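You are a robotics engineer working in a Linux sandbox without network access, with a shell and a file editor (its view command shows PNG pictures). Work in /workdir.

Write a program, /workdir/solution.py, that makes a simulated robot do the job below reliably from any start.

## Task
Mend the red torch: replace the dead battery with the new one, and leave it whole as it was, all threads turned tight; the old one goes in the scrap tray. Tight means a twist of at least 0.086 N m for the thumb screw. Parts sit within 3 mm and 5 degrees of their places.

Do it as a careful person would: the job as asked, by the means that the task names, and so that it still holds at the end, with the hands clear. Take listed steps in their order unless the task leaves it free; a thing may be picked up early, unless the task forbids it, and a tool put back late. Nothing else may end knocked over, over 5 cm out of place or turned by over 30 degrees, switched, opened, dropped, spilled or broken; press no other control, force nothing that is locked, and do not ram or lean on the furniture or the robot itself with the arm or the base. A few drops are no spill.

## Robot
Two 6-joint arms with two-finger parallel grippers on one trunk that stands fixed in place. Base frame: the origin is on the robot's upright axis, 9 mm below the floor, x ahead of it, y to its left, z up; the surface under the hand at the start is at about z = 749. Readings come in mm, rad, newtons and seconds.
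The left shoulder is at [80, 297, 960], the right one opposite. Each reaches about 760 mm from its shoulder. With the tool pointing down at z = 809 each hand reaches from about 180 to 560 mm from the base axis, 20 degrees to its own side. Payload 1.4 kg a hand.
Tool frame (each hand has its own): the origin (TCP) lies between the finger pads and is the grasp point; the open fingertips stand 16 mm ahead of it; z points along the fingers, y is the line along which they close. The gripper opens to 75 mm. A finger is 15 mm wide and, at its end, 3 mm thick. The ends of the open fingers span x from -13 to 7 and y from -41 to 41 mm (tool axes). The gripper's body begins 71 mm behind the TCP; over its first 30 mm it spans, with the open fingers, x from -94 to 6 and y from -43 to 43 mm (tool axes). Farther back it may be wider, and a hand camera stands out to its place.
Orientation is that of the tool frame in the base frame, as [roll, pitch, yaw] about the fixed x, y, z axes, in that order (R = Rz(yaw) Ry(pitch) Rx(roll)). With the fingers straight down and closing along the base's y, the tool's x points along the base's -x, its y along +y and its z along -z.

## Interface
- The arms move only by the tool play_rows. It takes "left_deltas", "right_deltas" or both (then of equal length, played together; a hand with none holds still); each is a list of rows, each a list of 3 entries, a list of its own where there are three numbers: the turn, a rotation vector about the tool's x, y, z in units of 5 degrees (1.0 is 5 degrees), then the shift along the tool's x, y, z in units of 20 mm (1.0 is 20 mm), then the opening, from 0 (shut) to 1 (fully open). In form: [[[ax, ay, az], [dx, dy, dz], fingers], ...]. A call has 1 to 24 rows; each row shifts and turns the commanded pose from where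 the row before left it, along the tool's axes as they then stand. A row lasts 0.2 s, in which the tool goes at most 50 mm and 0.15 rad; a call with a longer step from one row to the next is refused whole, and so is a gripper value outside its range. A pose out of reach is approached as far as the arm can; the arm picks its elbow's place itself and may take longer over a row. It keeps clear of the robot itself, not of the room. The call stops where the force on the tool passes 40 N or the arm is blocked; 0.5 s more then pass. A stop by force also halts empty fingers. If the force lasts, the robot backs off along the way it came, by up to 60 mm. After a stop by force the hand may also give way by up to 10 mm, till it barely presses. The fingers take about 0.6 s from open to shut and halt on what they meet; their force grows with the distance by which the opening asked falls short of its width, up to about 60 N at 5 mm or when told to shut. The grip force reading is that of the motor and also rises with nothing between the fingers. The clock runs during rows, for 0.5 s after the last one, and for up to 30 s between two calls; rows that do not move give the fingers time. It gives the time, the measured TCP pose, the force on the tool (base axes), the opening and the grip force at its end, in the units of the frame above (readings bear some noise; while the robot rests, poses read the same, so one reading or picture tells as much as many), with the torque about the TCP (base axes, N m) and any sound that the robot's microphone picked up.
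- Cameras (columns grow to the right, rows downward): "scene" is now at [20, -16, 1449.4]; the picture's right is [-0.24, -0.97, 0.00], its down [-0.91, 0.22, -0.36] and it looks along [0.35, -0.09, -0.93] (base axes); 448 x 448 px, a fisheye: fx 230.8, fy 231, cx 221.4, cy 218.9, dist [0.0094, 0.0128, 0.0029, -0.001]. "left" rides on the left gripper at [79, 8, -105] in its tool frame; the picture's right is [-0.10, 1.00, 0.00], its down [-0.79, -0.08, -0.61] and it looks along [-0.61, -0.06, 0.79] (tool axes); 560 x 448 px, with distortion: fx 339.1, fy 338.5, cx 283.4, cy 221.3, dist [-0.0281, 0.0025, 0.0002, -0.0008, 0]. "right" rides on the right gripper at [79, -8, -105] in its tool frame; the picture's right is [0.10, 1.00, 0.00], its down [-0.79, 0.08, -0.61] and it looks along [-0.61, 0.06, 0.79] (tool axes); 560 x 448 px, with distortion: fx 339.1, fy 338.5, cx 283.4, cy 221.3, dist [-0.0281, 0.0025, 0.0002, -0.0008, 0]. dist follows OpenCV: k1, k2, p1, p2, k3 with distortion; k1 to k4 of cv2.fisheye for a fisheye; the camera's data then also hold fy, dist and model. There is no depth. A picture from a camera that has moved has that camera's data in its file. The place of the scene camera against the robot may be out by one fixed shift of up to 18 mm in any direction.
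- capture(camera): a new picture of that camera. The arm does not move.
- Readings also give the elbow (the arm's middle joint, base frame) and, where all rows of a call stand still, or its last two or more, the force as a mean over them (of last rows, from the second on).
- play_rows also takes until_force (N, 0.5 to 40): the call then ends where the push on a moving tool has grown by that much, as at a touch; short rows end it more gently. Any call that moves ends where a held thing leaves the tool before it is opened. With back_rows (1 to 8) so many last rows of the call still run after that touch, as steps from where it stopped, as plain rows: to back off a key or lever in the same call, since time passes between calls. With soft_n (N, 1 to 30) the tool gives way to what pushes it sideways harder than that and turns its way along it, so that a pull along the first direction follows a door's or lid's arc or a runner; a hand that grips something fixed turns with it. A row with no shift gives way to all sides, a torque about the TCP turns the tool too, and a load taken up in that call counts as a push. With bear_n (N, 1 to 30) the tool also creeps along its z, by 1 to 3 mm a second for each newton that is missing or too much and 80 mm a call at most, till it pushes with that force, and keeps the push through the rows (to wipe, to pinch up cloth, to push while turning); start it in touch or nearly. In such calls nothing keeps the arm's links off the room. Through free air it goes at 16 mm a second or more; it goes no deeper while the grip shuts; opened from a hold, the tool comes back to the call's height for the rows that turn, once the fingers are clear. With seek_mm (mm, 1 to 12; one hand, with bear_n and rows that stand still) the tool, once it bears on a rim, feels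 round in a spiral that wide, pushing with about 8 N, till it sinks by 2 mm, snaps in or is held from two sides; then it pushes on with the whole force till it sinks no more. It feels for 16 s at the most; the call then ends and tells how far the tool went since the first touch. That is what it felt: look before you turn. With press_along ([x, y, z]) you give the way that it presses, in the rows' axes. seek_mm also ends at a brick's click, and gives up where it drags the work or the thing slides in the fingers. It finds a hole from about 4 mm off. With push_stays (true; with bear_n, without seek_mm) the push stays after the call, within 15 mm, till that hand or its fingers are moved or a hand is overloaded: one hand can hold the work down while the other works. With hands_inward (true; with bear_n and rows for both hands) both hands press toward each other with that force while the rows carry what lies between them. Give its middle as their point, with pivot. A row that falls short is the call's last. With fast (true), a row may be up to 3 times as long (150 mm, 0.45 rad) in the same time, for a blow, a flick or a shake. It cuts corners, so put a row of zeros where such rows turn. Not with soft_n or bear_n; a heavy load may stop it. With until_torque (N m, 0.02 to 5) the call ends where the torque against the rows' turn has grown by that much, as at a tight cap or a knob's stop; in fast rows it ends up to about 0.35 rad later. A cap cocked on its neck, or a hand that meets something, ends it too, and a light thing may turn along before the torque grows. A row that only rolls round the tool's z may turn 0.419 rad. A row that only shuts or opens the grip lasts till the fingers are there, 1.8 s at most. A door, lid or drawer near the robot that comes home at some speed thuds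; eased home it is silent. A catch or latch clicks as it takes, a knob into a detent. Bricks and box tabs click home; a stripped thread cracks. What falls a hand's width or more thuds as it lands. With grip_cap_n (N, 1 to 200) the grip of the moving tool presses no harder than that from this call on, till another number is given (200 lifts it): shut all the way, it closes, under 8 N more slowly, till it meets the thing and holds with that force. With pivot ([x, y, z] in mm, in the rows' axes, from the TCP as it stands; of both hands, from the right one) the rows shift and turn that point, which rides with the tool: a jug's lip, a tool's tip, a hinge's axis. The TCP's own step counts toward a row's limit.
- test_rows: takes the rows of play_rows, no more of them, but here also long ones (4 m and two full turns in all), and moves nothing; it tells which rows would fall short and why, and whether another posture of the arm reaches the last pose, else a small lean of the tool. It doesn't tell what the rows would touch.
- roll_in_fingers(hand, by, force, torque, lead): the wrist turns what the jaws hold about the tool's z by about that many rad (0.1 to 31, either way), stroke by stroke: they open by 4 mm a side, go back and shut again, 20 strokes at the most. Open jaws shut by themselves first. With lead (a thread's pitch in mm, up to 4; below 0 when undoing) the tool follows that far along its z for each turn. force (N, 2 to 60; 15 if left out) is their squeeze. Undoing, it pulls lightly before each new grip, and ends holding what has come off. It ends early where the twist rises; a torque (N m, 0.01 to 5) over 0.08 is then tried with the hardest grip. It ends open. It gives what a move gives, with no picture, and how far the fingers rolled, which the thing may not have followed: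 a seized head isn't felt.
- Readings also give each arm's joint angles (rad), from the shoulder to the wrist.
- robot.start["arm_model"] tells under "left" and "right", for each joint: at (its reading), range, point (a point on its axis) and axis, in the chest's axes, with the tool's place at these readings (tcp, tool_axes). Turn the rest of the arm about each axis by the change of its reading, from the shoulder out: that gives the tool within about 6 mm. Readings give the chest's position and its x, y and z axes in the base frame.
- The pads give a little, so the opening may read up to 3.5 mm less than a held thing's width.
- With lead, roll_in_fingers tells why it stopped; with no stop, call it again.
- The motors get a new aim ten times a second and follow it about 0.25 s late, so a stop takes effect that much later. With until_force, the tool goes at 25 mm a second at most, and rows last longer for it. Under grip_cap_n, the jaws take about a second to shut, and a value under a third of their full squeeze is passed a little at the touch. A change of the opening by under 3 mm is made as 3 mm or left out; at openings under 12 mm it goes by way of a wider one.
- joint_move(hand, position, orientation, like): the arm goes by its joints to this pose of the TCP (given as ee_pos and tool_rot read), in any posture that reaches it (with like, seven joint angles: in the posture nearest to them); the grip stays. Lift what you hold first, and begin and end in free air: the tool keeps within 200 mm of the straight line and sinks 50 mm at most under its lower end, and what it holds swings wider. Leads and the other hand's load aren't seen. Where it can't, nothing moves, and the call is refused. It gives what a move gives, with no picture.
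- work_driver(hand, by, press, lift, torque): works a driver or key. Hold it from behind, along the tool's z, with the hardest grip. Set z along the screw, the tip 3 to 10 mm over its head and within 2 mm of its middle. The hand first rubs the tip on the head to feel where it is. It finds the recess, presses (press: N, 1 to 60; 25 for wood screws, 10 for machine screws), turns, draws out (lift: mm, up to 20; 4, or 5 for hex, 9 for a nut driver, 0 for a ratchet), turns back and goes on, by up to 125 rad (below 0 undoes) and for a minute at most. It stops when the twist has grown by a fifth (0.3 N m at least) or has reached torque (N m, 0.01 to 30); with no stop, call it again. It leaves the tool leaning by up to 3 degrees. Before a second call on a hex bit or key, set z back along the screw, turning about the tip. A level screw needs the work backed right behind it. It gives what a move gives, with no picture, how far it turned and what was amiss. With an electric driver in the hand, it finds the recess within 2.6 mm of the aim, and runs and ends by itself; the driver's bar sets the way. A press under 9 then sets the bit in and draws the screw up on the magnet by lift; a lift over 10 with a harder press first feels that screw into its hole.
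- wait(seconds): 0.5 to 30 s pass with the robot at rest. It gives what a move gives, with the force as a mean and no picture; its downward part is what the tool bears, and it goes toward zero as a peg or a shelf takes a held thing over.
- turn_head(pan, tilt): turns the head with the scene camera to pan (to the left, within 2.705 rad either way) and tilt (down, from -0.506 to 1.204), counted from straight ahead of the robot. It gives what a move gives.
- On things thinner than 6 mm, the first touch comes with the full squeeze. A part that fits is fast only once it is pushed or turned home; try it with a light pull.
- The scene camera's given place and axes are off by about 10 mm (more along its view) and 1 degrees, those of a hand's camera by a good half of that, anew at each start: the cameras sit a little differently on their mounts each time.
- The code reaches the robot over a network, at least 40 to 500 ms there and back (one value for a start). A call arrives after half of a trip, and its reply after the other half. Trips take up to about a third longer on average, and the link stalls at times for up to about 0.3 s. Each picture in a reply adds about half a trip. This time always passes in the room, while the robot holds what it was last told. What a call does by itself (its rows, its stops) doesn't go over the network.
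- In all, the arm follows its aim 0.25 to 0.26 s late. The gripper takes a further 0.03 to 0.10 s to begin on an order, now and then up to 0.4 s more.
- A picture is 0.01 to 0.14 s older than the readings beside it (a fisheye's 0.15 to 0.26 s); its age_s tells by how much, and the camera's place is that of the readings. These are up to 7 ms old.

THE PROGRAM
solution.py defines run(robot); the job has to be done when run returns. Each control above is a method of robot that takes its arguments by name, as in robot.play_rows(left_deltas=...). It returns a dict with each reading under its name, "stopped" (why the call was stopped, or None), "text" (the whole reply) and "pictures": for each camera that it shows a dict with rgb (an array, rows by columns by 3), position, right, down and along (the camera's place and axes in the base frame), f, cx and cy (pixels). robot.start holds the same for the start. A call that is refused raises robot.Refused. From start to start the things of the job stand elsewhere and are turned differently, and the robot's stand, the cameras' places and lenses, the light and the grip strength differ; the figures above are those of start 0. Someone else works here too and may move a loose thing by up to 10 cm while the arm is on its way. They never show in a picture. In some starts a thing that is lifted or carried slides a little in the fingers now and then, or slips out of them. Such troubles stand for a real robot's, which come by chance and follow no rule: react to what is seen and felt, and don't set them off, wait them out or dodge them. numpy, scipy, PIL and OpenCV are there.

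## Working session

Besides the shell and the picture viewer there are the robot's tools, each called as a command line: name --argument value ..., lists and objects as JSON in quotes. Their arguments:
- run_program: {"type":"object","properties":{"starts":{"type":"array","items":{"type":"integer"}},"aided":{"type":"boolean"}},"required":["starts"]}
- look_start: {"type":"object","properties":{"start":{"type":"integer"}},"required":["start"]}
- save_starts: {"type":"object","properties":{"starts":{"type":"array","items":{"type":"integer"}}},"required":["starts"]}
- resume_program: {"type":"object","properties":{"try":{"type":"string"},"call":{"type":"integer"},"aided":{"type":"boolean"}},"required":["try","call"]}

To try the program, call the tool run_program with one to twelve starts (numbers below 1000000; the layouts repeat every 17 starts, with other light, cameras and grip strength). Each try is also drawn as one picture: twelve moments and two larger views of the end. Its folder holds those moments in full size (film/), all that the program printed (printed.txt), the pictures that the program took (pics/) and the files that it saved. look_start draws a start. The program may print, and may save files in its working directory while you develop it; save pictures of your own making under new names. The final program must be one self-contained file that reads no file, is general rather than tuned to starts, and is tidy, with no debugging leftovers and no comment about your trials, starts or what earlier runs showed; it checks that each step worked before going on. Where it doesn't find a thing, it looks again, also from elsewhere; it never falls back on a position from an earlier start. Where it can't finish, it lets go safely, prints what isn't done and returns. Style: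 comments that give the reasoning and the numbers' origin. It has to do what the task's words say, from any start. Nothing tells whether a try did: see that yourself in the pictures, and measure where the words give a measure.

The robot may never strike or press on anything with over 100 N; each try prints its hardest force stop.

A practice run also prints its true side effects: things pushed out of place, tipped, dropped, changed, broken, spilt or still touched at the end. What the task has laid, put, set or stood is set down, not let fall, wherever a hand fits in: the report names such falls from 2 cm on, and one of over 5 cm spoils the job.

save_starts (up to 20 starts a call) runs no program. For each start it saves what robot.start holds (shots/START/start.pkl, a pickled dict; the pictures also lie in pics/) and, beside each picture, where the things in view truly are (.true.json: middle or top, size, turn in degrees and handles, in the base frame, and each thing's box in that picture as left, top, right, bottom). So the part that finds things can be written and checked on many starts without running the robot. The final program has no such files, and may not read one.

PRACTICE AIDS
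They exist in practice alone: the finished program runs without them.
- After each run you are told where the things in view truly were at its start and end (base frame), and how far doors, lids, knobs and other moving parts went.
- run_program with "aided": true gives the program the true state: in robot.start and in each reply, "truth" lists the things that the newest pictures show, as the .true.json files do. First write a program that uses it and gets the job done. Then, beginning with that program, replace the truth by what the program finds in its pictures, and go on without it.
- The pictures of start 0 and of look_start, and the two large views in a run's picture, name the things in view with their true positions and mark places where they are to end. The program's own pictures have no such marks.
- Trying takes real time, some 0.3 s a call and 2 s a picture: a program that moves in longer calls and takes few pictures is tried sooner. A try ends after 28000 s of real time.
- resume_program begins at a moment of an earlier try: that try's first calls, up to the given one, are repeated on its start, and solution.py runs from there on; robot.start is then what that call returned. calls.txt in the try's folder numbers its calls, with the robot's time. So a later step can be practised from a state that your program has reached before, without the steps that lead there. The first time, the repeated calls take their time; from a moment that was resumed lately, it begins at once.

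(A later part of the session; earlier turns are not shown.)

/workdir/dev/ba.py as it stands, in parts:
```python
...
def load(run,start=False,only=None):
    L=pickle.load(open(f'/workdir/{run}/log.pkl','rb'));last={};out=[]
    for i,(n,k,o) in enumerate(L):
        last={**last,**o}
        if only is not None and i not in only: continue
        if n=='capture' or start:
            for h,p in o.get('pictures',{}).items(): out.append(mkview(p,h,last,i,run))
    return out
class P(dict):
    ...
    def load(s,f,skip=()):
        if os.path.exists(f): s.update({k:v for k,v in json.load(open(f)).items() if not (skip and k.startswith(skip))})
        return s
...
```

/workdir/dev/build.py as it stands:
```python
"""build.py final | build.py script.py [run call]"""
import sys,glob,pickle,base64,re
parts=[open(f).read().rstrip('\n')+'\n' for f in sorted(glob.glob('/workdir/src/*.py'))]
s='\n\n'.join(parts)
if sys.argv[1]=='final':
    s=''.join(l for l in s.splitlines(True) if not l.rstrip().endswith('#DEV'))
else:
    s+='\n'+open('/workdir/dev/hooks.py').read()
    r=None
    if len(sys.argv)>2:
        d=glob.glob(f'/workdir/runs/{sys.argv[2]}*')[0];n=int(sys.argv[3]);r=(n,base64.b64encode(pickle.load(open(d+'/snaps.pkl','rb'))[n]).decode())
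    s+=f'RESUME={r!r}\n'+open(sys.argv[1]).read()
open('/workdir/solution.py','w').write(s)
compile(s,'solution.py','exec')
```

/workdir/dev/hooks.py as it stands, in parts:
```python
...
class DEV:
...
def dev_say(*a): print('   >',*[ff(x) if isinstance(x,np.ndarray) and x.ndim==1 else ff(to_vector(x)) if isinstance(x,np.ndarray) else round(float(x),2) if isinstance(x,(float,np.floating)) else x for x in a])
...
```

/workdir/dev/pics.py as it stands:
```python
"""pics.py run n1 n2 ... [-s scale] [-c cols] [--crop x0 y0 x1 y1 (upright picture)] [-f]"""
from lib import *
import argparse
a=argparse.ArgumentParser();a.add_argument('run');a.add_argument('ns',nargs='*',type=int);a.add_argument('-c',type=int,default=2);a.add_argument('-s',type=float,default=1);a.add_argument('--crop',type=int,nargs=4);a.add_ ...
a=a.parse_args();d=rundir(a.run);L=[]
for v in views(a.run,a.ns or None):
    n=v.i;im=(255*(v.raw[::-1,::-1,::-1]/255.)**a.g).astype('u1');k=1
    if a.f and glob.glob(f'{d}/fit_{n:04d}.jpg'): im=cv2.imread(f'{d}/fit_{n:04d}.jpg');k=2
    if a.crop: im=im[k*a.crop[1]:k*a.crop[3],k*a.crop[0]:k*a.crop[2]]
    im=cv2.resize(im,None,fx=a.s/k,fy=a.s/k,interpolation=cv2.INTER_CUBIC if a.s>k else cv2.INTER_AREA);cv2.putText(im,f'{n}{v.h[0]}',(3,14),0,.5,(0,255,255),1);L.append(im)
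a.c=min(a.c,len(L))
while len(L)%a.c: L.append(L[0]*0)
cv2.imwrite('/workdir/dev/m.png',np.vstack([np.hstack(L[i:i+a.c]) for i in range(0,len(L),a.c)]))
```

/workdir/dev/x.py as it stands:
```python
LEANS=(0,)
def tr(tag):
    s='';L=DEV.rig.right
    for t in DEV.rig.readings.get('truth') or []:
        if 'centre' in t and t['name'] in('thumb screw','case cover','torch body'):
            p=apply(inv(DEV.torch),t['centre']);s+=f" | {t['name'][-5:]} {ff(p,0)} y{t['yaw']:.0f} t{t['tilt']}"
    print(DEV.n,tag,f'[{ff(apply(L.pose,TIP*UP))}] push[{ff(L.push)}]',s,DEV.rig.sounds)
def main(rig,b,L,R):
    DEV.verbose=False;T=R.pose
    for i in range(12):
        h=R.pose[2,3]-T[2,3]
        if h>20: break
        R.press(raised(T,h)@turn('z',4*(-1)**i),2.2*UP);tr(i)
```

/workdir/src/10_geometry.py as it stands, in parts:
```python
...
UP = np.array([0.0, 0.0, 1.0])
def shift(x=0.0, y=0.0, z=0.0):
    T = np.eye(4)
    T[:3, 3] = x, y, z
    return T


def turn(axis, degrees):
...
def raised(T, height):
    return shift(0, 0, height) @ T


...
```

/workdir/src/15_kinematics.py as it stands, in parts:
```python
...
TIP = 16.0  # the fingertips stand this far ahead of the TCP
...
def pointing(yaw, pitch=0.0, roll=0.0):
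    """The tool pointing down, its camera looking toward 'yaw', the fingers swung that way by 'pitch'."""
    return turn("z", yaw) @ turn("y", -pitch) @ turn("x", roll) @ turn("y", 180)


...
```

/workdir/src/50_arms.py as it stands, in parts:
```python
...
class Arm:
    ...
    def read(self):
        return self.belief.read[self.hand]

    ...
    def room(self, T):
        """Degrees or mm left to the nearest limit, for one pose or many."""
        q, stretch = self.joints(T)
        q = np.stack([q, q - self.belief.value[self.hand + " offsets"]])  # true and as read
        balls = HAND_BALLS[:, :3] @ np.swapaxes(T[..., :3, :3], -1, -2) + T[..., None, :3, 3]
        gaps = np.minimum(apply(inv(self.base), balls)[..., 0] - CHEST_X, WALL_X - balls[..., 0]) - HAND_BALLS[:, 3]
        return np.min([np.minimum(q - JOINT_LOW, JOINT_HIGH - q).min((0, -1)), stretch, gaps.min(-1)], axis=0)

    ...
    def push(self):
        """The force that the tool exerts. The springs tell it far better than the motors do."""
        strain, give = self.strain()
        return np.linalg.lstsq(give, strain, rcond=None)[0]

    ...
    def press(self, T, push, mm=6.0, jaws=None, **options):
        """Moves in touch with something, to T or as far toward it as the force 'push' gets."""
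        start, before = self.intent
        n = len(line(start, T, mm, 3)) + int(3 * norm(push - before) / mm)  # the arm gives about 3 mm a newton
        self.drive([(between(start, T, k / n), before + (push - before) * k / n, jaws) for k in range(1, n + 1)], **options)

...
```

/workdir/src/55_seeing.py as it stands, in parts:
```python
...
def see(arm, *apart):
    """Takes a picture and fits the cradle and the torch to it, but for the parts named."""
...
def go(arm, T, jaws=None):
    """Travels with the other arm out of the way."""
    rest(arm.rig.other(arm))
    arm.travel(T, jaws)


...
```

```bash
cd /workdir && grep -E "^[0-9]" runs/043_start10/trace.txt | cut -c1-200
```

```text
188 0 [1.2 -1.5 46.3] push[-0.4 0.0 1.6]  | cover 0 15 62 y-85 t1 | screw -102 0 63 y-91 t1 | screw 41 -1 63 y-31 t1 |  body 0 15 38 y-85 t1 []
189 1 [-0.2 -1.2 47.7] push[0.2 0.4 1.4]  | cover 0 15 63 y-83 t0 | screw -101 -2 63 y-90 t2 | screw 40 0 63 y-30 t2 |  body 0 15 39 y-83 t2 []
190 2 [0.8 -1.7 48.3] push[-0.4 0.1 1.9]  | cover -0 14 64 y-85 t1 | screw -102 0 63 y-91 t2 | screw 41 -2 63 y-32 t2 |  body 0 15 39 y-85 t2 []
191 3 [0.4 -1.5 48.1] push[0.0 0.2 2.0]  | cover 0 15 64 y-83 t0 | screw -101 -2 64 y-90 t3 | screw 41 0 63 y-30 t3 |  body 0 15 39 y-83 t3 []
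192 4 [2.0 -1.7 48.6] push[-0.5 -0.0 2.1]  | cover 1 13 64 y-85 t1 | screw -101 -0 63 y-91 t2 | screw 41 -2 64 y-32 t2 |  body 1 13 39 y-85 t2 []
193 5 [0.5 -1.8 48.5] push[-0.0 0.4 1.9]  | cover 0 15 64 y-83 t0 | screw -101 -2 63 y-90 t3 | screw 41 -1 63 y-30 t3 |  body 0 15 39 y-83 t3 []
194 6 [2.0 -1.9 49.1] push[-0.6 0.3 1.9]  | cover 1 13 65 y-85 t1 | screw -102 0 64 y-92 t2 | screw 41 -2 65 y-32 t2 |  body 1 13 40 y-85 t2 []
195 7 [-0.1 -1.4 48.9] push[0.0 0.1 2.1]  | cover 0 15 64 y-83 t0 | screw -101 -2 63 y-90 t3 | screw 41 0 63 y-30 t3 |  body 0 15 39 y-83 t3 []
196 8 [2.3 -1.9 49.5] push[-0.6 0.1 2.0]  | cover 1 13 65 y-85 t1 | screw -101 -0 63 y-92 t2 | screw 41 -2 65 y-32 t2 |  body 1 13 40 y-85 t2 []
197 9 [-0.0 -1.7 48.6] push[-0.0 0.4 2.1]  | cover 0 15 64 y-83 t0 | screw -102 -2 63 y-90 t3 | screw 40 0 63 y-30 t3 |  body 0 15 39 y-83 t3 []
198 10 [2.0 -1.9 48.2] push[-0.4 -0.2 2.6]  | cover -0 14 64 y-85 t1 | screw -102 0 63 y-91 t2 | screw 41 -2 64 y-32 t2 |  body 0 15 39 y-85 t2 []
199 11 [0.3 -1.5 48.5] push[0.1 0.4 1.7]  | cover 0 15 64 y-83 t0 | screw -101 -2 63 y-90 t3 | screw 41 0 63 y-30 t3 |  body 0 15 39 y-83 t3 []
```

```bash
cd /workdir && python3 - <<'EOF'
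s=open('dev/x.py').read()
s=s[:s.index('def main')]+'''def main(rig,b,L,R):
    DEV.verbose=False;T=R.pose;b.load['right']=1.7
    for a in (0,4,-4,0,6,-6,0,8,-8,0):
        R.press(raised(T,21)@turn('z',a),0*UP);tr(a)
        if a==0 and R.push[2]<1.5: break
'''
open('dev/x.py','w').write(s)
EOF
python3 dev/build.py dev/x.py 039_start10 87
```

```text
(no output)
```

resume_program --try "runs/039_start10" --call 87 --aided true

```text
start 10: the program ran to its end; ended at 300 s after 10 calls; force stops 0; side effects: wt cover is still touched; picture: runs/044_start10/film.png
truly, at the start (base frame, mm): new battery middle [633.0, -301.0, 755.0], turned -145.0 degrees; case cover middle [451.0, -87.0, 800.0], turned -84.0 degrees; grip clip middle [495.0, -46.0, 784.0], turned -84.0 degrees; thumb screw middle [426.0, 13.0, 799.0], turned -84.0 degrees; scrap tray top [333.0, -297.0, 744.0], turned -84.0 degrees; scrap tray middle [333.0, -297.0, 753.0], turned -84.0 degrees; brown mailer right outer wall middle [311.0, 355.0, 742.0], turned to -0.0 degrees (shut 90.0, open 0.0); brown mailer middle [299.0, 469.0, 742.0], turned -84.0 degrees; brown mailer right wall top middle [314.0, 320.0, 742.0], turned to -0.0 degrees (shut 90.0, open 0.0); brown mailer right front ear middle [228.0, 359.0, 742.0], turned to -0.0 degrees (shut 90.0, open 0.0); brown mailer right back ear middle [391.0, 376.0, 742.0], turned to 0.0 degrees (shut 90.0, open 0.0); brown mailer front wall middle [217.0, 460.0, 742.0], turned to 0.0 degrees (shut 90.0, open 0.0); brown mailer right inner wall middle [318.0, 286.0, 742.0], turned to -0.0 degrees (shut 90.0, open 0.0); brown mailer back wall middle [382.0, 478.0, 742.0], turned to -0.0 degrees (shut 90.0, open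 0.0); brown mailer right lid wing middle [472.0, 392.0, 742.0], turned to 0.0 degrees (shut 90.0, open 0.0); brown mailer lid middle [462.0, 486.0, 742.0], turned to -0.0 degrees (shut 90.0, open 0.0)
truly, at the end (base frame, mm): new battery middle [633.0, -301.0, 755.0], turned -145.0 degrees; case cover middle [451.0, -88.0, 822.0], turned -83.0 degrees; grip clip middle [494.0, -47.0, 805.0], turned -83.0 degrees; thumb screw middle [425.0, 10.0, 820.0], turned 91.0 degrees; thumb screw middle [442.0, -130.0, 822.0], turned 43.0 degrees; dead battery middle [434.0, -59.0, 778.0], turned -84.0 degrees; scrap tray top [333.0, -297.0, 744.0], turned -84.0 degrees; torch body middle [452.0, -90.0, 777.0], turned -84.0 degrees; scrap tray middle [333.0, -297.0, 753.0], turned -84.0 degrees; brown mailer right inner wall middle [318.0, 286.0, 742.0], turned to -0.0 degrees (shut 90.0, open 0.0); brown mailer right wall top middle [314.0, 320.0, 742.0], turned to -0.0 degrees (shut 90.0, open 0.0); brown mailer right outer wall middle [311.0, 355.0, 742.0], turned to -0.0 degrees (shut 90.0, open 0.0); leaflet middle [694.0, 6.0, 873.0], turned -89.0 degrees; brown mailer right back ear middle [391.0, 376.0, 742.0], turned to 0.0 degrees (shut 90.0, open 0.0); brown mailer right front ear middle [228.0, 359.0, 742.0], turned to -0.0 degrees (shut 90.0, open 0.0); brown mailer right lid wing middle [472.0, 392.0, 742.0], turned to 0.0 degrees (shut 90.0, open 0.0)
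truly, parts that move: brown mailer right outer wall turns from 90 (shut) to 0 (open) degrees: -0 at the start, -0 to -0 on the way, -0 at the end; brown mailer right wall top turns from 90 (shut) to 0 (open) degrees: -0 at the start, -0 to -0 on the way, -0 at the end; brown mailer right front ear turns from 90 (shut) to 0 (open) degrees: -0 at the start, -0 to -0 on the way, -0 at the end; brown mailer right back ear turns from 90 (shut) to 0 (open) degrees: 0 at the start, 0 to 0 on the way, 0 at the end; brown mailer front wall turns from 90 (shut) to 0 (open) degrees: 0 at the start, 0 to 0 on the way, 0 at the end; brown mailer right inner wall turns from 90 (shut) to 0 (open) degrees: -0 at the start, -0 to -0 on the way, -0 at the end; brown mailer back wall turns from 90 (shut) to 0 (open) degrees: -0 at the start, -0 to -0 on the way, -0 at the end; brown mailer right lid wing turns from 90 (shut) to 0 (open) degrees: 0 at the start, 0 to 0 on the way, 0 at the end
```

```bash
cd /workdir && grep -E "^[0-9]" runs/044_start10/trace.txt | cut -c1-200; python3 dev/build.py dev/x.py 033_start10 129
```

```text
88 0 [1.5 -3.1 51.9] push[-0.6 -0.4 4.3]  | cover 1 12 68 y-84 t1 | screw -101 -2 66 y93 t2 | screw 40 -3 67 y45 t2 |  body 1 13 42 y-84 t2 []
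89 4 [2.1 -4.7 55.7] push[-0.6 0.3 2.6]  | cover 2 10 72 y-87 t1 | screw -101 2 71 y90 t2 | screw 40 -7 72 y41 t2 |  body 2 10 47 y-87 t2 []
90 -4 [0.6 0.3 55.2] push[-0.6 -0.2 2.8]  | cover 0 16 71 y-81 t0 | screw -100 -4 70 y96 t2 | screw 41 4 71 y48 t2 |  body 0 16 46 y-81 t2 []
91 0 [1.8 -4.1 54.5] push[-0.7 0.7 2.7]  | cover 2 12 70 y-84 t2 | screw -101 -3 69 y93 t1 | screw 40 -3 70 y45 t1 |  body 1 11 45 y-84 t1 []
92 6 [2.2 -4.6 56.5] push[-0.5 0.4 2.4]  | cover 3 10 72 y-89 t2 | screw -101 4 71 y88 t1 | screw 41 -8 73 y40 t1 |  body 3 10 47 y-89 t1 []
93 -6 [2.7 -1.1 57.8] push[-0.4 -0.1 2.2]  | cover 2 15 74 y-79 t1 | screw -97 -8 73 y98 t4 | screw 43 5 73 y48 t1 |  body 2 13 42 y-79 t4 ['pop']
94 0 [4.0 -3.0 56.3] push[-0.8 0.1 2.6]  | cover 3 13 72 y-84 t1 | screw -98 -2 70 y95 t3 | screw 44 -1 72 y43 t1 |  body 2 14 40 y-82 t3 ['pop']
95 8 [2.2 -0.9 65.5] push[-0.2 0.2 -0.6]  | cover 3 14 82 y-92 t1 | screw -100 13 80 y83 t1 | screw 40 -5 82 y35 t1 |  body 3 15 37 y-84 t0 ['pop']
96 -8 [4.1 -1.0 63.8] push[-0.6 0.2 -0.1]  | cover 1 14 81 y-76 t1 | screw -97 -13 78 y99 t1 | screw 42 6 81 y51 t1 |  body 3 15 37 y-84 t0 ['pop']
97 0 [2.5 -0.6 65.7] push[-0.2 0.2 -0.6]  | cover 1 14 82 y-83 t1 | screw -99 -1 80 y92 t1 | screw 42 1 82 y43 t1 |  body 3 15 37 y-84 t0 ['pop']
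```

resume_program --try "runs/033_start10" --call 129 --aided true

```text
start 10: the program ran to its end; ended at 329 s after 10 calls; force stops 0; side effects: wt cover is still touched; picture: runs/045_start10/film.png
truly, at the start (base frame, mm): new battery middle [633.0, -301.0, 755.0], turned -145.0 degrees; case cover middle [451.0, -87.0, 800.0], turned -84.0 degrees; grip clip middle [495.0, -46.0, 784.0], turned -84.0 degrees; thumb screw middle [426.0, 13.0, 799.0], turned -84.0 degrees; scrap tray top [333.0, -297.0, 744.0], turned -84.0 degrees; scrap tray middle [333.0, -297.0, 753.0], turned -84.0 degrees; brown mailer right outer wall middle [311.0, 355.0, 742.0], turned to -0.0 degrees (shut 90.0, open 0.0); brown mailer middle [299.0, 469.0, 742.0], turned -84.0 degrees; brown mailer right wall top middle [314.0, 320.0, 742.0], turned to -0.0 degrees (shut 90.0, open 0.0); brown mailer right front ear middle [228.0, 359.0, 742.0], turned to -0.0 degrees (shut 90.0, open 0.0); brown mailer right back ear middle [391.0, 376.0, 742.0], turned to 0.0 degrees (shut 90.0, open 0.0); brown mailer front wall middle [217.0, 460.0, 742.0], turned to 0.0 degrees (shut 90.0, open 0.0); brown mailer right inner wall middle [318.0, 286.0, 742.0], turned to -0.0 degrees (shut 90.0, open 0.0); brown mailer back wall middle [382.0, 478.0, 742.0], turned to -0.0 degrees (shut 90.0, open 0.0); brown mailer right lid wing middle [472.0, 392.0, 742.0], turned to 0.0 degrees (shut 90.0, open 0.0); brown mailer lid middle [462.0, 486.0, 742.0], turned to -0.0 degrees (shut 90.0, open 0.0)
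truly, at the end (base frame, mm): case cover middle [445.0, -90.0, 812.0], turned -84.0 degrees; grip clip middle [489.0, -49.0, 794.0], turned -84.0 degrees; thumb screw middle [420.0, 10.0, 812.0], turned -91.0 degrees; thumb screw middle [434.0, -131.0, 812.0], turned 109.0 degrees; scrap tray top [333.0, -297.0, 744.0], turned -84.0 degrees; torch body middle [445.0, -90.0, 787.0], turned -84.0 degrees; scrap tray middle [333.0, -297.0, 753.0], turned -84.0 degrees; brown mailer right inner wall middle [318.0, 286.0, 742.0], turned to -0.0 degrees (shut 90.0, open 0.0); brown mailer right wall top middle [314.0, 320.0, 742.0], turned to -0.0 degrees (shut 90.0, open 0.0); brown mailer right outer wall middle [311.0, 355.0, 742.0], turned to -0.0 degrees (shut 90.0, open 0.0); leaflet middle [694.0, 6.0, 873.0], turned -89.0 degrees; brown mailer right back ear middle [391.0, 376.0, 742.0], turned to 0.0 degrees (shut 90.0, open 0.0); brown mailer right front ear middle [228.0, 359.0, 742.0], turned to -0.0 degrees (shut 90.0, open 0.0); brown mailer right lid wing middle [472.0, 392.0, 742.0], turned to 0.0 degrees (shut 90.0, open 0.0); brown mailer middle [299.0, 469.0, 742.0], turned -84.0 degrees; brown mailer back wall middle [382.0, 478.0, 742.0], turned to -0.0 degrees (shut 90.0, open 0.0)
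truly, parts that move: brown mailer right outer wall turns from 90 (shut) to 0 (open) degrees: -0 at the start, -0 to -0 on the way, -0 at the end; brown mailer right wall top turns from 90 (shut) to 0 (open) degrees: -0 at the start, -0 to -0 on the way, -0 at the end; brown mailer right front ear turns from 90 (shut) to 0 (open) degrees: -0 at the start, -0 to -0 on the way, -0 at the end; brown mailer right back ear turns from 90 (shut) to 0 (open) degrees: 0 at the start, 0 to 0 on the way, 0 at the end; brown mailer front wall turns from 90 (shut) to 0 (open) degrees: 0 at the start, 0 to 0 on the way, 0 at the end; brown mailer right inner wall turns from 90 (shut) to 0 (open) degrees: -0 at the start, -0 to -0 on the way, -0 at the end; brown mailer back wall turns from 90 (shut) to 0 (open) degrees: -0 at the start, -0 to -0 on the way, -0 at the end; brown mailer right lid wing turns from 90 (shut) to 0 (open) degrees: 0 at the start, 0 to 0 on the way, 0 at the end
```

```bash
cd /workdir && grep -E "^[0-9]" runs/045_start10/trace.txt | cut -c1-200
```

```text
130 0 [3.6 -3.3 50.8] push[-0.6 -0.4 4.4]  | cover 1 12 68 y-84 t1 | screw -100 -2 67 y-91 t2 |  body 1 12 43 y-84 t2 []
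131 4 [3.7 -4.5 54.7] push[-0.6 0.2 2.8]  | cover 3 11 72 y-88 t1 | screw -100 4 71 y-95 t2 |  body 3 11 47 y-88 t2 []
132 -4 [2.7 -0.5 53.1] push[-0.5 -0.4 3.5]  | cover 1 15 70 y-81 t0 | screw -100 -4 70 y-88 t2 |  body 1 16 45 y-81 t2 []
133 0 [4.1 -3.9 53.8] push[-0.5 0.2 3.2]  | cover 2 11 71 y-84 t1 | screw -100 -3 70 y-91 t1 |  body 2 11 45 y-84 t1 []
134 6 [3.4 -6.6 55.6] push[-0.6 0.1 2.6]  | cover 2 9 73 y-90 t2 | screw -100 4 71 y-96 t2 |  body 3 9 48 y-90 t2 []
135 -6 [2.3 1.4 54.9] push[-0.4 -0.6 3.0]  | cover 0 17 72 y-80 t0 | screw -101 -5 72 y-86 t3 |  body 0 18 47 y-80 t3 []
136 0 [4.2 -5.2 53.7] push[-0.7 -0.0 3.3]  | cover 3 11 71 y-85 t1 | screw -99 -3 69 y-92 t2 |  body 3 11 46 y-85 t2 []
137 8 [4.0 -6.8 56.1] push[-0.6 0.2 2.5]  | cover 2 8 74 y-91 t2 | screw -101 5 72 y-98 t1 |  body 3 8 49 y-91 t1 []
138 -8 [3.4 -0.4 56.6] push[-0.1 -0.8 2.8]  | cover 0 15 74 y-77 t1 | screw -99 -11 74 y-84 t3 |  body 0 16 49 y-77 t3 []
139 0 [3.4 -7.1 55.6] push[-0.3 0.5 2.5]  | cover 2 8 72 y-84 t2 | screw -100 -6 72 y-91 t1 |  body 2 8 47 y-84 t1 []
```

```bash
cd /workdir && cat > dev/x.py <<'EOF'
def main(rig,b,L,R):
    for yaw,p,h in ((0,0,50),(60,0,50),(120,0,50),(-50,0,50),(60,-15,70),(170,0,60),(60,0,110)):
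        T=shift(-209,95,h)@pointing(yaw,p)@shift(-25,0,-TIP);dev_say(L.room(T))
        if L.room(T)>0: go(L,T,75);see(L)
EOF
python3 dev/build.py dev/x.py 031_start0 22; cat dev/ortho.py dev/fit_tray.py
```

```text
from ba import *
def truth(s):
    T={}
    for c in ('scene','left','right'):
        for t in json.load(open(f'/workdir/shots/{s}/pics/000_{c}.true.json'))['things']:
            if 'centre' in t: T[t['name']]=t
    return T
def torchframe(s):
    t=truth(s)['case cover'];return shift(*t['centre'][:2],t['foot_top_z'][0])@turn('z',t['yaw'])@shift(0,-14.5,-40)
if __name__=='__main__':
  L=[]
  for s in range(17):
    d=pickle.load(open(f'/workdir/shots/{s}/start.pkl','rb'));T=torchframe(s);k=2.4
    X,Y=np.meshgrid(np.arange(-400,450,k),np.arange(350,-330,-k));W=apply(T,np.stack([X,Y,0*X],-1))
    p=Picture(d['pictures'][sys.argv[1]]);u=p.project(apply(inv(p.stated),W))
    im=cv2.remap(d['pictures'][sys.argv[1]]['rgb'][...,::-1].copy(),u.astype('f4'),None,cv2.INTER_CUBIC);im=(255*(im/255.)**.7).astype('u1')
    px=lambda x,y:(int((x+400)/k),int((350-y)/k))
    for x in range(-300,401,100):
        for y in range(-300,301,100): cv2.circle(im,px(x,y),1,(255,255,255),-1)
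    for sg,c in ((1,(0,255,0)),(-1,(255,0,255))):
        o=apply(inv(T),[60,300*sg,0]);cv2.circle(im,px(*o[:2]),int(487/k),c,1)
    cv2.putText(im,str(s),(3,15),0,.6,(0,255,255),2);L.append(im)
    print(s,{n[:7]:(apply(inv(T),t['centre'])[:2].round().tolist(),round(wrap(t['yaw']-yaw_of(T)))) for n,t in truth(s).items() if n in('leaflet','scrap tray','new battery')},'sh',apply(inv(T),[[60,300,0],[60,-300,0]])[:,:2].round().tolist())
  tile(L,4)
from lib import *
pm=BOTH
def rounded(a,b,r,n=4):
    t=np.linspace(0,np.pi/2,n)
    return [(sx*(a-r+r*np.cos(u)),sy*(b-r+r*np.sin(u))) for sx in pm for sy in pm for u in t]
def tray(p):
    h=p('H',25,2)
    return [Solid([(x,y,h) for x,y in rounded(*p.vec('top',[67.5,45,8],2))]+[(x,y,0) for x,y in rounded(*p.vec('foot',[66,43.5,8],2))],METAL,1,1)]
def battery(p):
    x=p.vec('bx',[-45.4,33.1,45.5],[.01,1,1]);w=pm*p('bw',22,1);z=[0,p('bh',28.4,1)]
    return [box(x[:2],w,z,YELLOW,1,1),box(x[1:],w,z,DARK,1,0)]
shapes=dict(tray=tray,battery=battery,cradle=lambda p:CRADLE.solids)
VS=views('021',[254,265,273,275,279,298,300,302])
for v in VS:
    v.o=round(v.b.opening[v.h]);shapes[f'g{v.h}{v.o}']=lambda p,o=v.o,h=v.h:gripper(h,o,False).solids
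    v.C=v.b.pose('table',v.h+' camera');v.G=v.b.pose(v.h,v.h+' camera')
def scene(p,v):
    T=v.G@p.pose(f'v{v.i}',3,1)@inv(v.G)@v.C
    return [(f'g{v.h}{v.o}',v.G),('tray',T@shift(196,-125)@p.pose('trayP',[4,4,0],[0,0,1])),('battery',T@shift(267,1)@turn('z',-66)@p.pose('batP',[4,4,0],[0,0,1]))]
p=P()
for reach,w in ((14,[7,5,4]),(10,[5,4,3]),(7,[3,2,2]),(5,[2,1.5]),(4,[1.5,1,1])): adjust(p,shapes,scene,VS,reach,w)
p.show()
tile([draw(v,1.1) for v in VS if v.i in (254,275,298,300,302,273)],3)
```

resume_program --try "runs/031_start0" --call 22 --aided true

```text
start 0: the program ran to its end; ended at 78 s after 14 calls; force stops 0; side effects: none; picture: runs/046_start0/film.png
truly, at the start (base frame, mm): new battery middle [600.0, -52.0, 764.0], turned -117.0 degrees; case cover middle [442.0, 164.0, 809.0], turned -51.0 degrees; grip clip middle [456.0, 222.0, 793.0], turned -51.0 degrees; thumb screw middle [366.0, 234.0, 808.0], turned -51.0 degrees; scrap tray top [459.0, -76.0, 753.0], turned -51.0 degrees; torch body middle [442.0, 164.0, 786.0], turned -51.0 degrees; scrap tray middle [459.0, -76.0, 762.0], turned -51.0 degrees; leaflet middle [694.0, 335.0, 882.0], turned -57.0 degrees; brown mailer right lid wing middle [196.0, 575.0, 751.0], turned to 0.0 degrees (shut 90.0, open 0.0)
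truly, at the end (base frame, mm): new battery middle [600.0, -52.0, 764.0], turned -117.0 degrees; case cover middle [442.0, 164.0, 809.0], turned -51.0 degrees; grip clip middle [456.0, 222.0, 793.0], turned -51.0 degrees; thumb screw middle [366.0, 234.0, 808.0], turned -51.0 degrees; scrap tray top [459.0, -76.0, 753.0], turned -51.0 degrees; torch body middle [442.0, 164.0, 786.0], turned -51.0 degrees; scrap tray middle [459.0, -76.0, 762.0], turned -51.0 degrees; leaflet middle [694.0, 335.0, 882.0], turned -57.0 degrees; brown mailer lid middle [136.0, 649.0, 751.0], turned to -0.0 degrees (shut 90.0, open 0.0); brown mailer tuck flap middle [196.0, 698.0, 751.0], turned to -0.0 degrees (shut 90.0, open 0.0); brown mailer back wall middle [73.0, 597.0, 751.0], turned to -0.0 degrees (shut 90.0, open 0.0); brown mailer middle [9.0, 544.0, 751.0], turned -51.0 degrees; leaflet middle [334.0, 831.0, 882.0], turned -51.0 degrees
truly, parts that move: brown mailer right lid wing turns from 90 (shut) to 0 (open) degrees: 0 at the start, 0 to 0 on the way, 0 at the end; brown mailer lid turns from 90 (shut) to 0 (open) degrees: -0 at the start, -0 to -0 on the way, -0 at the end; brown mailer back wall turns from 90 (shut) to 0 (open) degrees: -0 at the start, -0 to -0 on the way, -0 at the end; brown mailer front wall turns from 90 (shut) to 0 (open) degrees: 0 at the start, 0 to 0 on the way, 0 at the end; brown mailer left lid wing turns from 90 (shut) to 0 (open) degrees: 0 at the start, 0 to 0 on the way, 0 at the end; brown mailer left back ear turns from 90 (shut) to 0 (open) degrees: 0 at the start, 0 to 0 on the way, 0 at the end; brown mailer tuck flap turns from 90 (shut) to 0 (open) degrees: -0 at the start, -0 to -0 on the way, -0 at the end; brown mailer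 right inner wall turns from 90 (shut) to 0 (open) degrees: -0 at the start, -0 to -0 on the way, -0 at the end
```

```bash
cd /workdir && cut -c1-120 runs/046_start0/trace.txt | grep -E ">|fit"; cd dev; python3 pics.py 046_0 -c 3 -s .8
```

```text
   > 40.74
   fit 24l 0.80 z1.9 cradle 0.84/89 [-0.6 1.8 -1.0 0.2 -0.1 -0.0]; body 0.92/25; cover 0.55/38; clip 0.76/33; front scre
   > 40.8
   fit 26l 0.75 z1.1 cradle 0.75/87 [-0.7 -0.3 -0.8 0.2 0.1 -0.0]; body 0.81/31; cover 0.63/34; clip 0.83/13; front scre
   > 43.32
   fit: not in view cradle
   > 15.51
   fit 30l 0.83 z1.2 cradle 0.82/173 [0.7 0.6 0.7 0.1 -0.1 0.0]; body 1.00/14; cover 0.77/16; clip 0.00/0; front screw 0
   > 17.02
   fit 32l 0.79 z1.3 cradle 0.83/137 [-1.1 -0.3 -0.4 -0.1 0.2 -0.1]; body 0.59/32; cover 0.85/39; clip 0.85/21; front sc
   > 23.39
   fit: not in view cradle
   > 28.93
   fit 36l 0.86 z1.6 cradle 0.82/119 [-0.3 -1.3 0.0 -0.2 0.1 -0.1]; body 0.90/41; cover 0.81/49; clip 0.95/48; front scr
```

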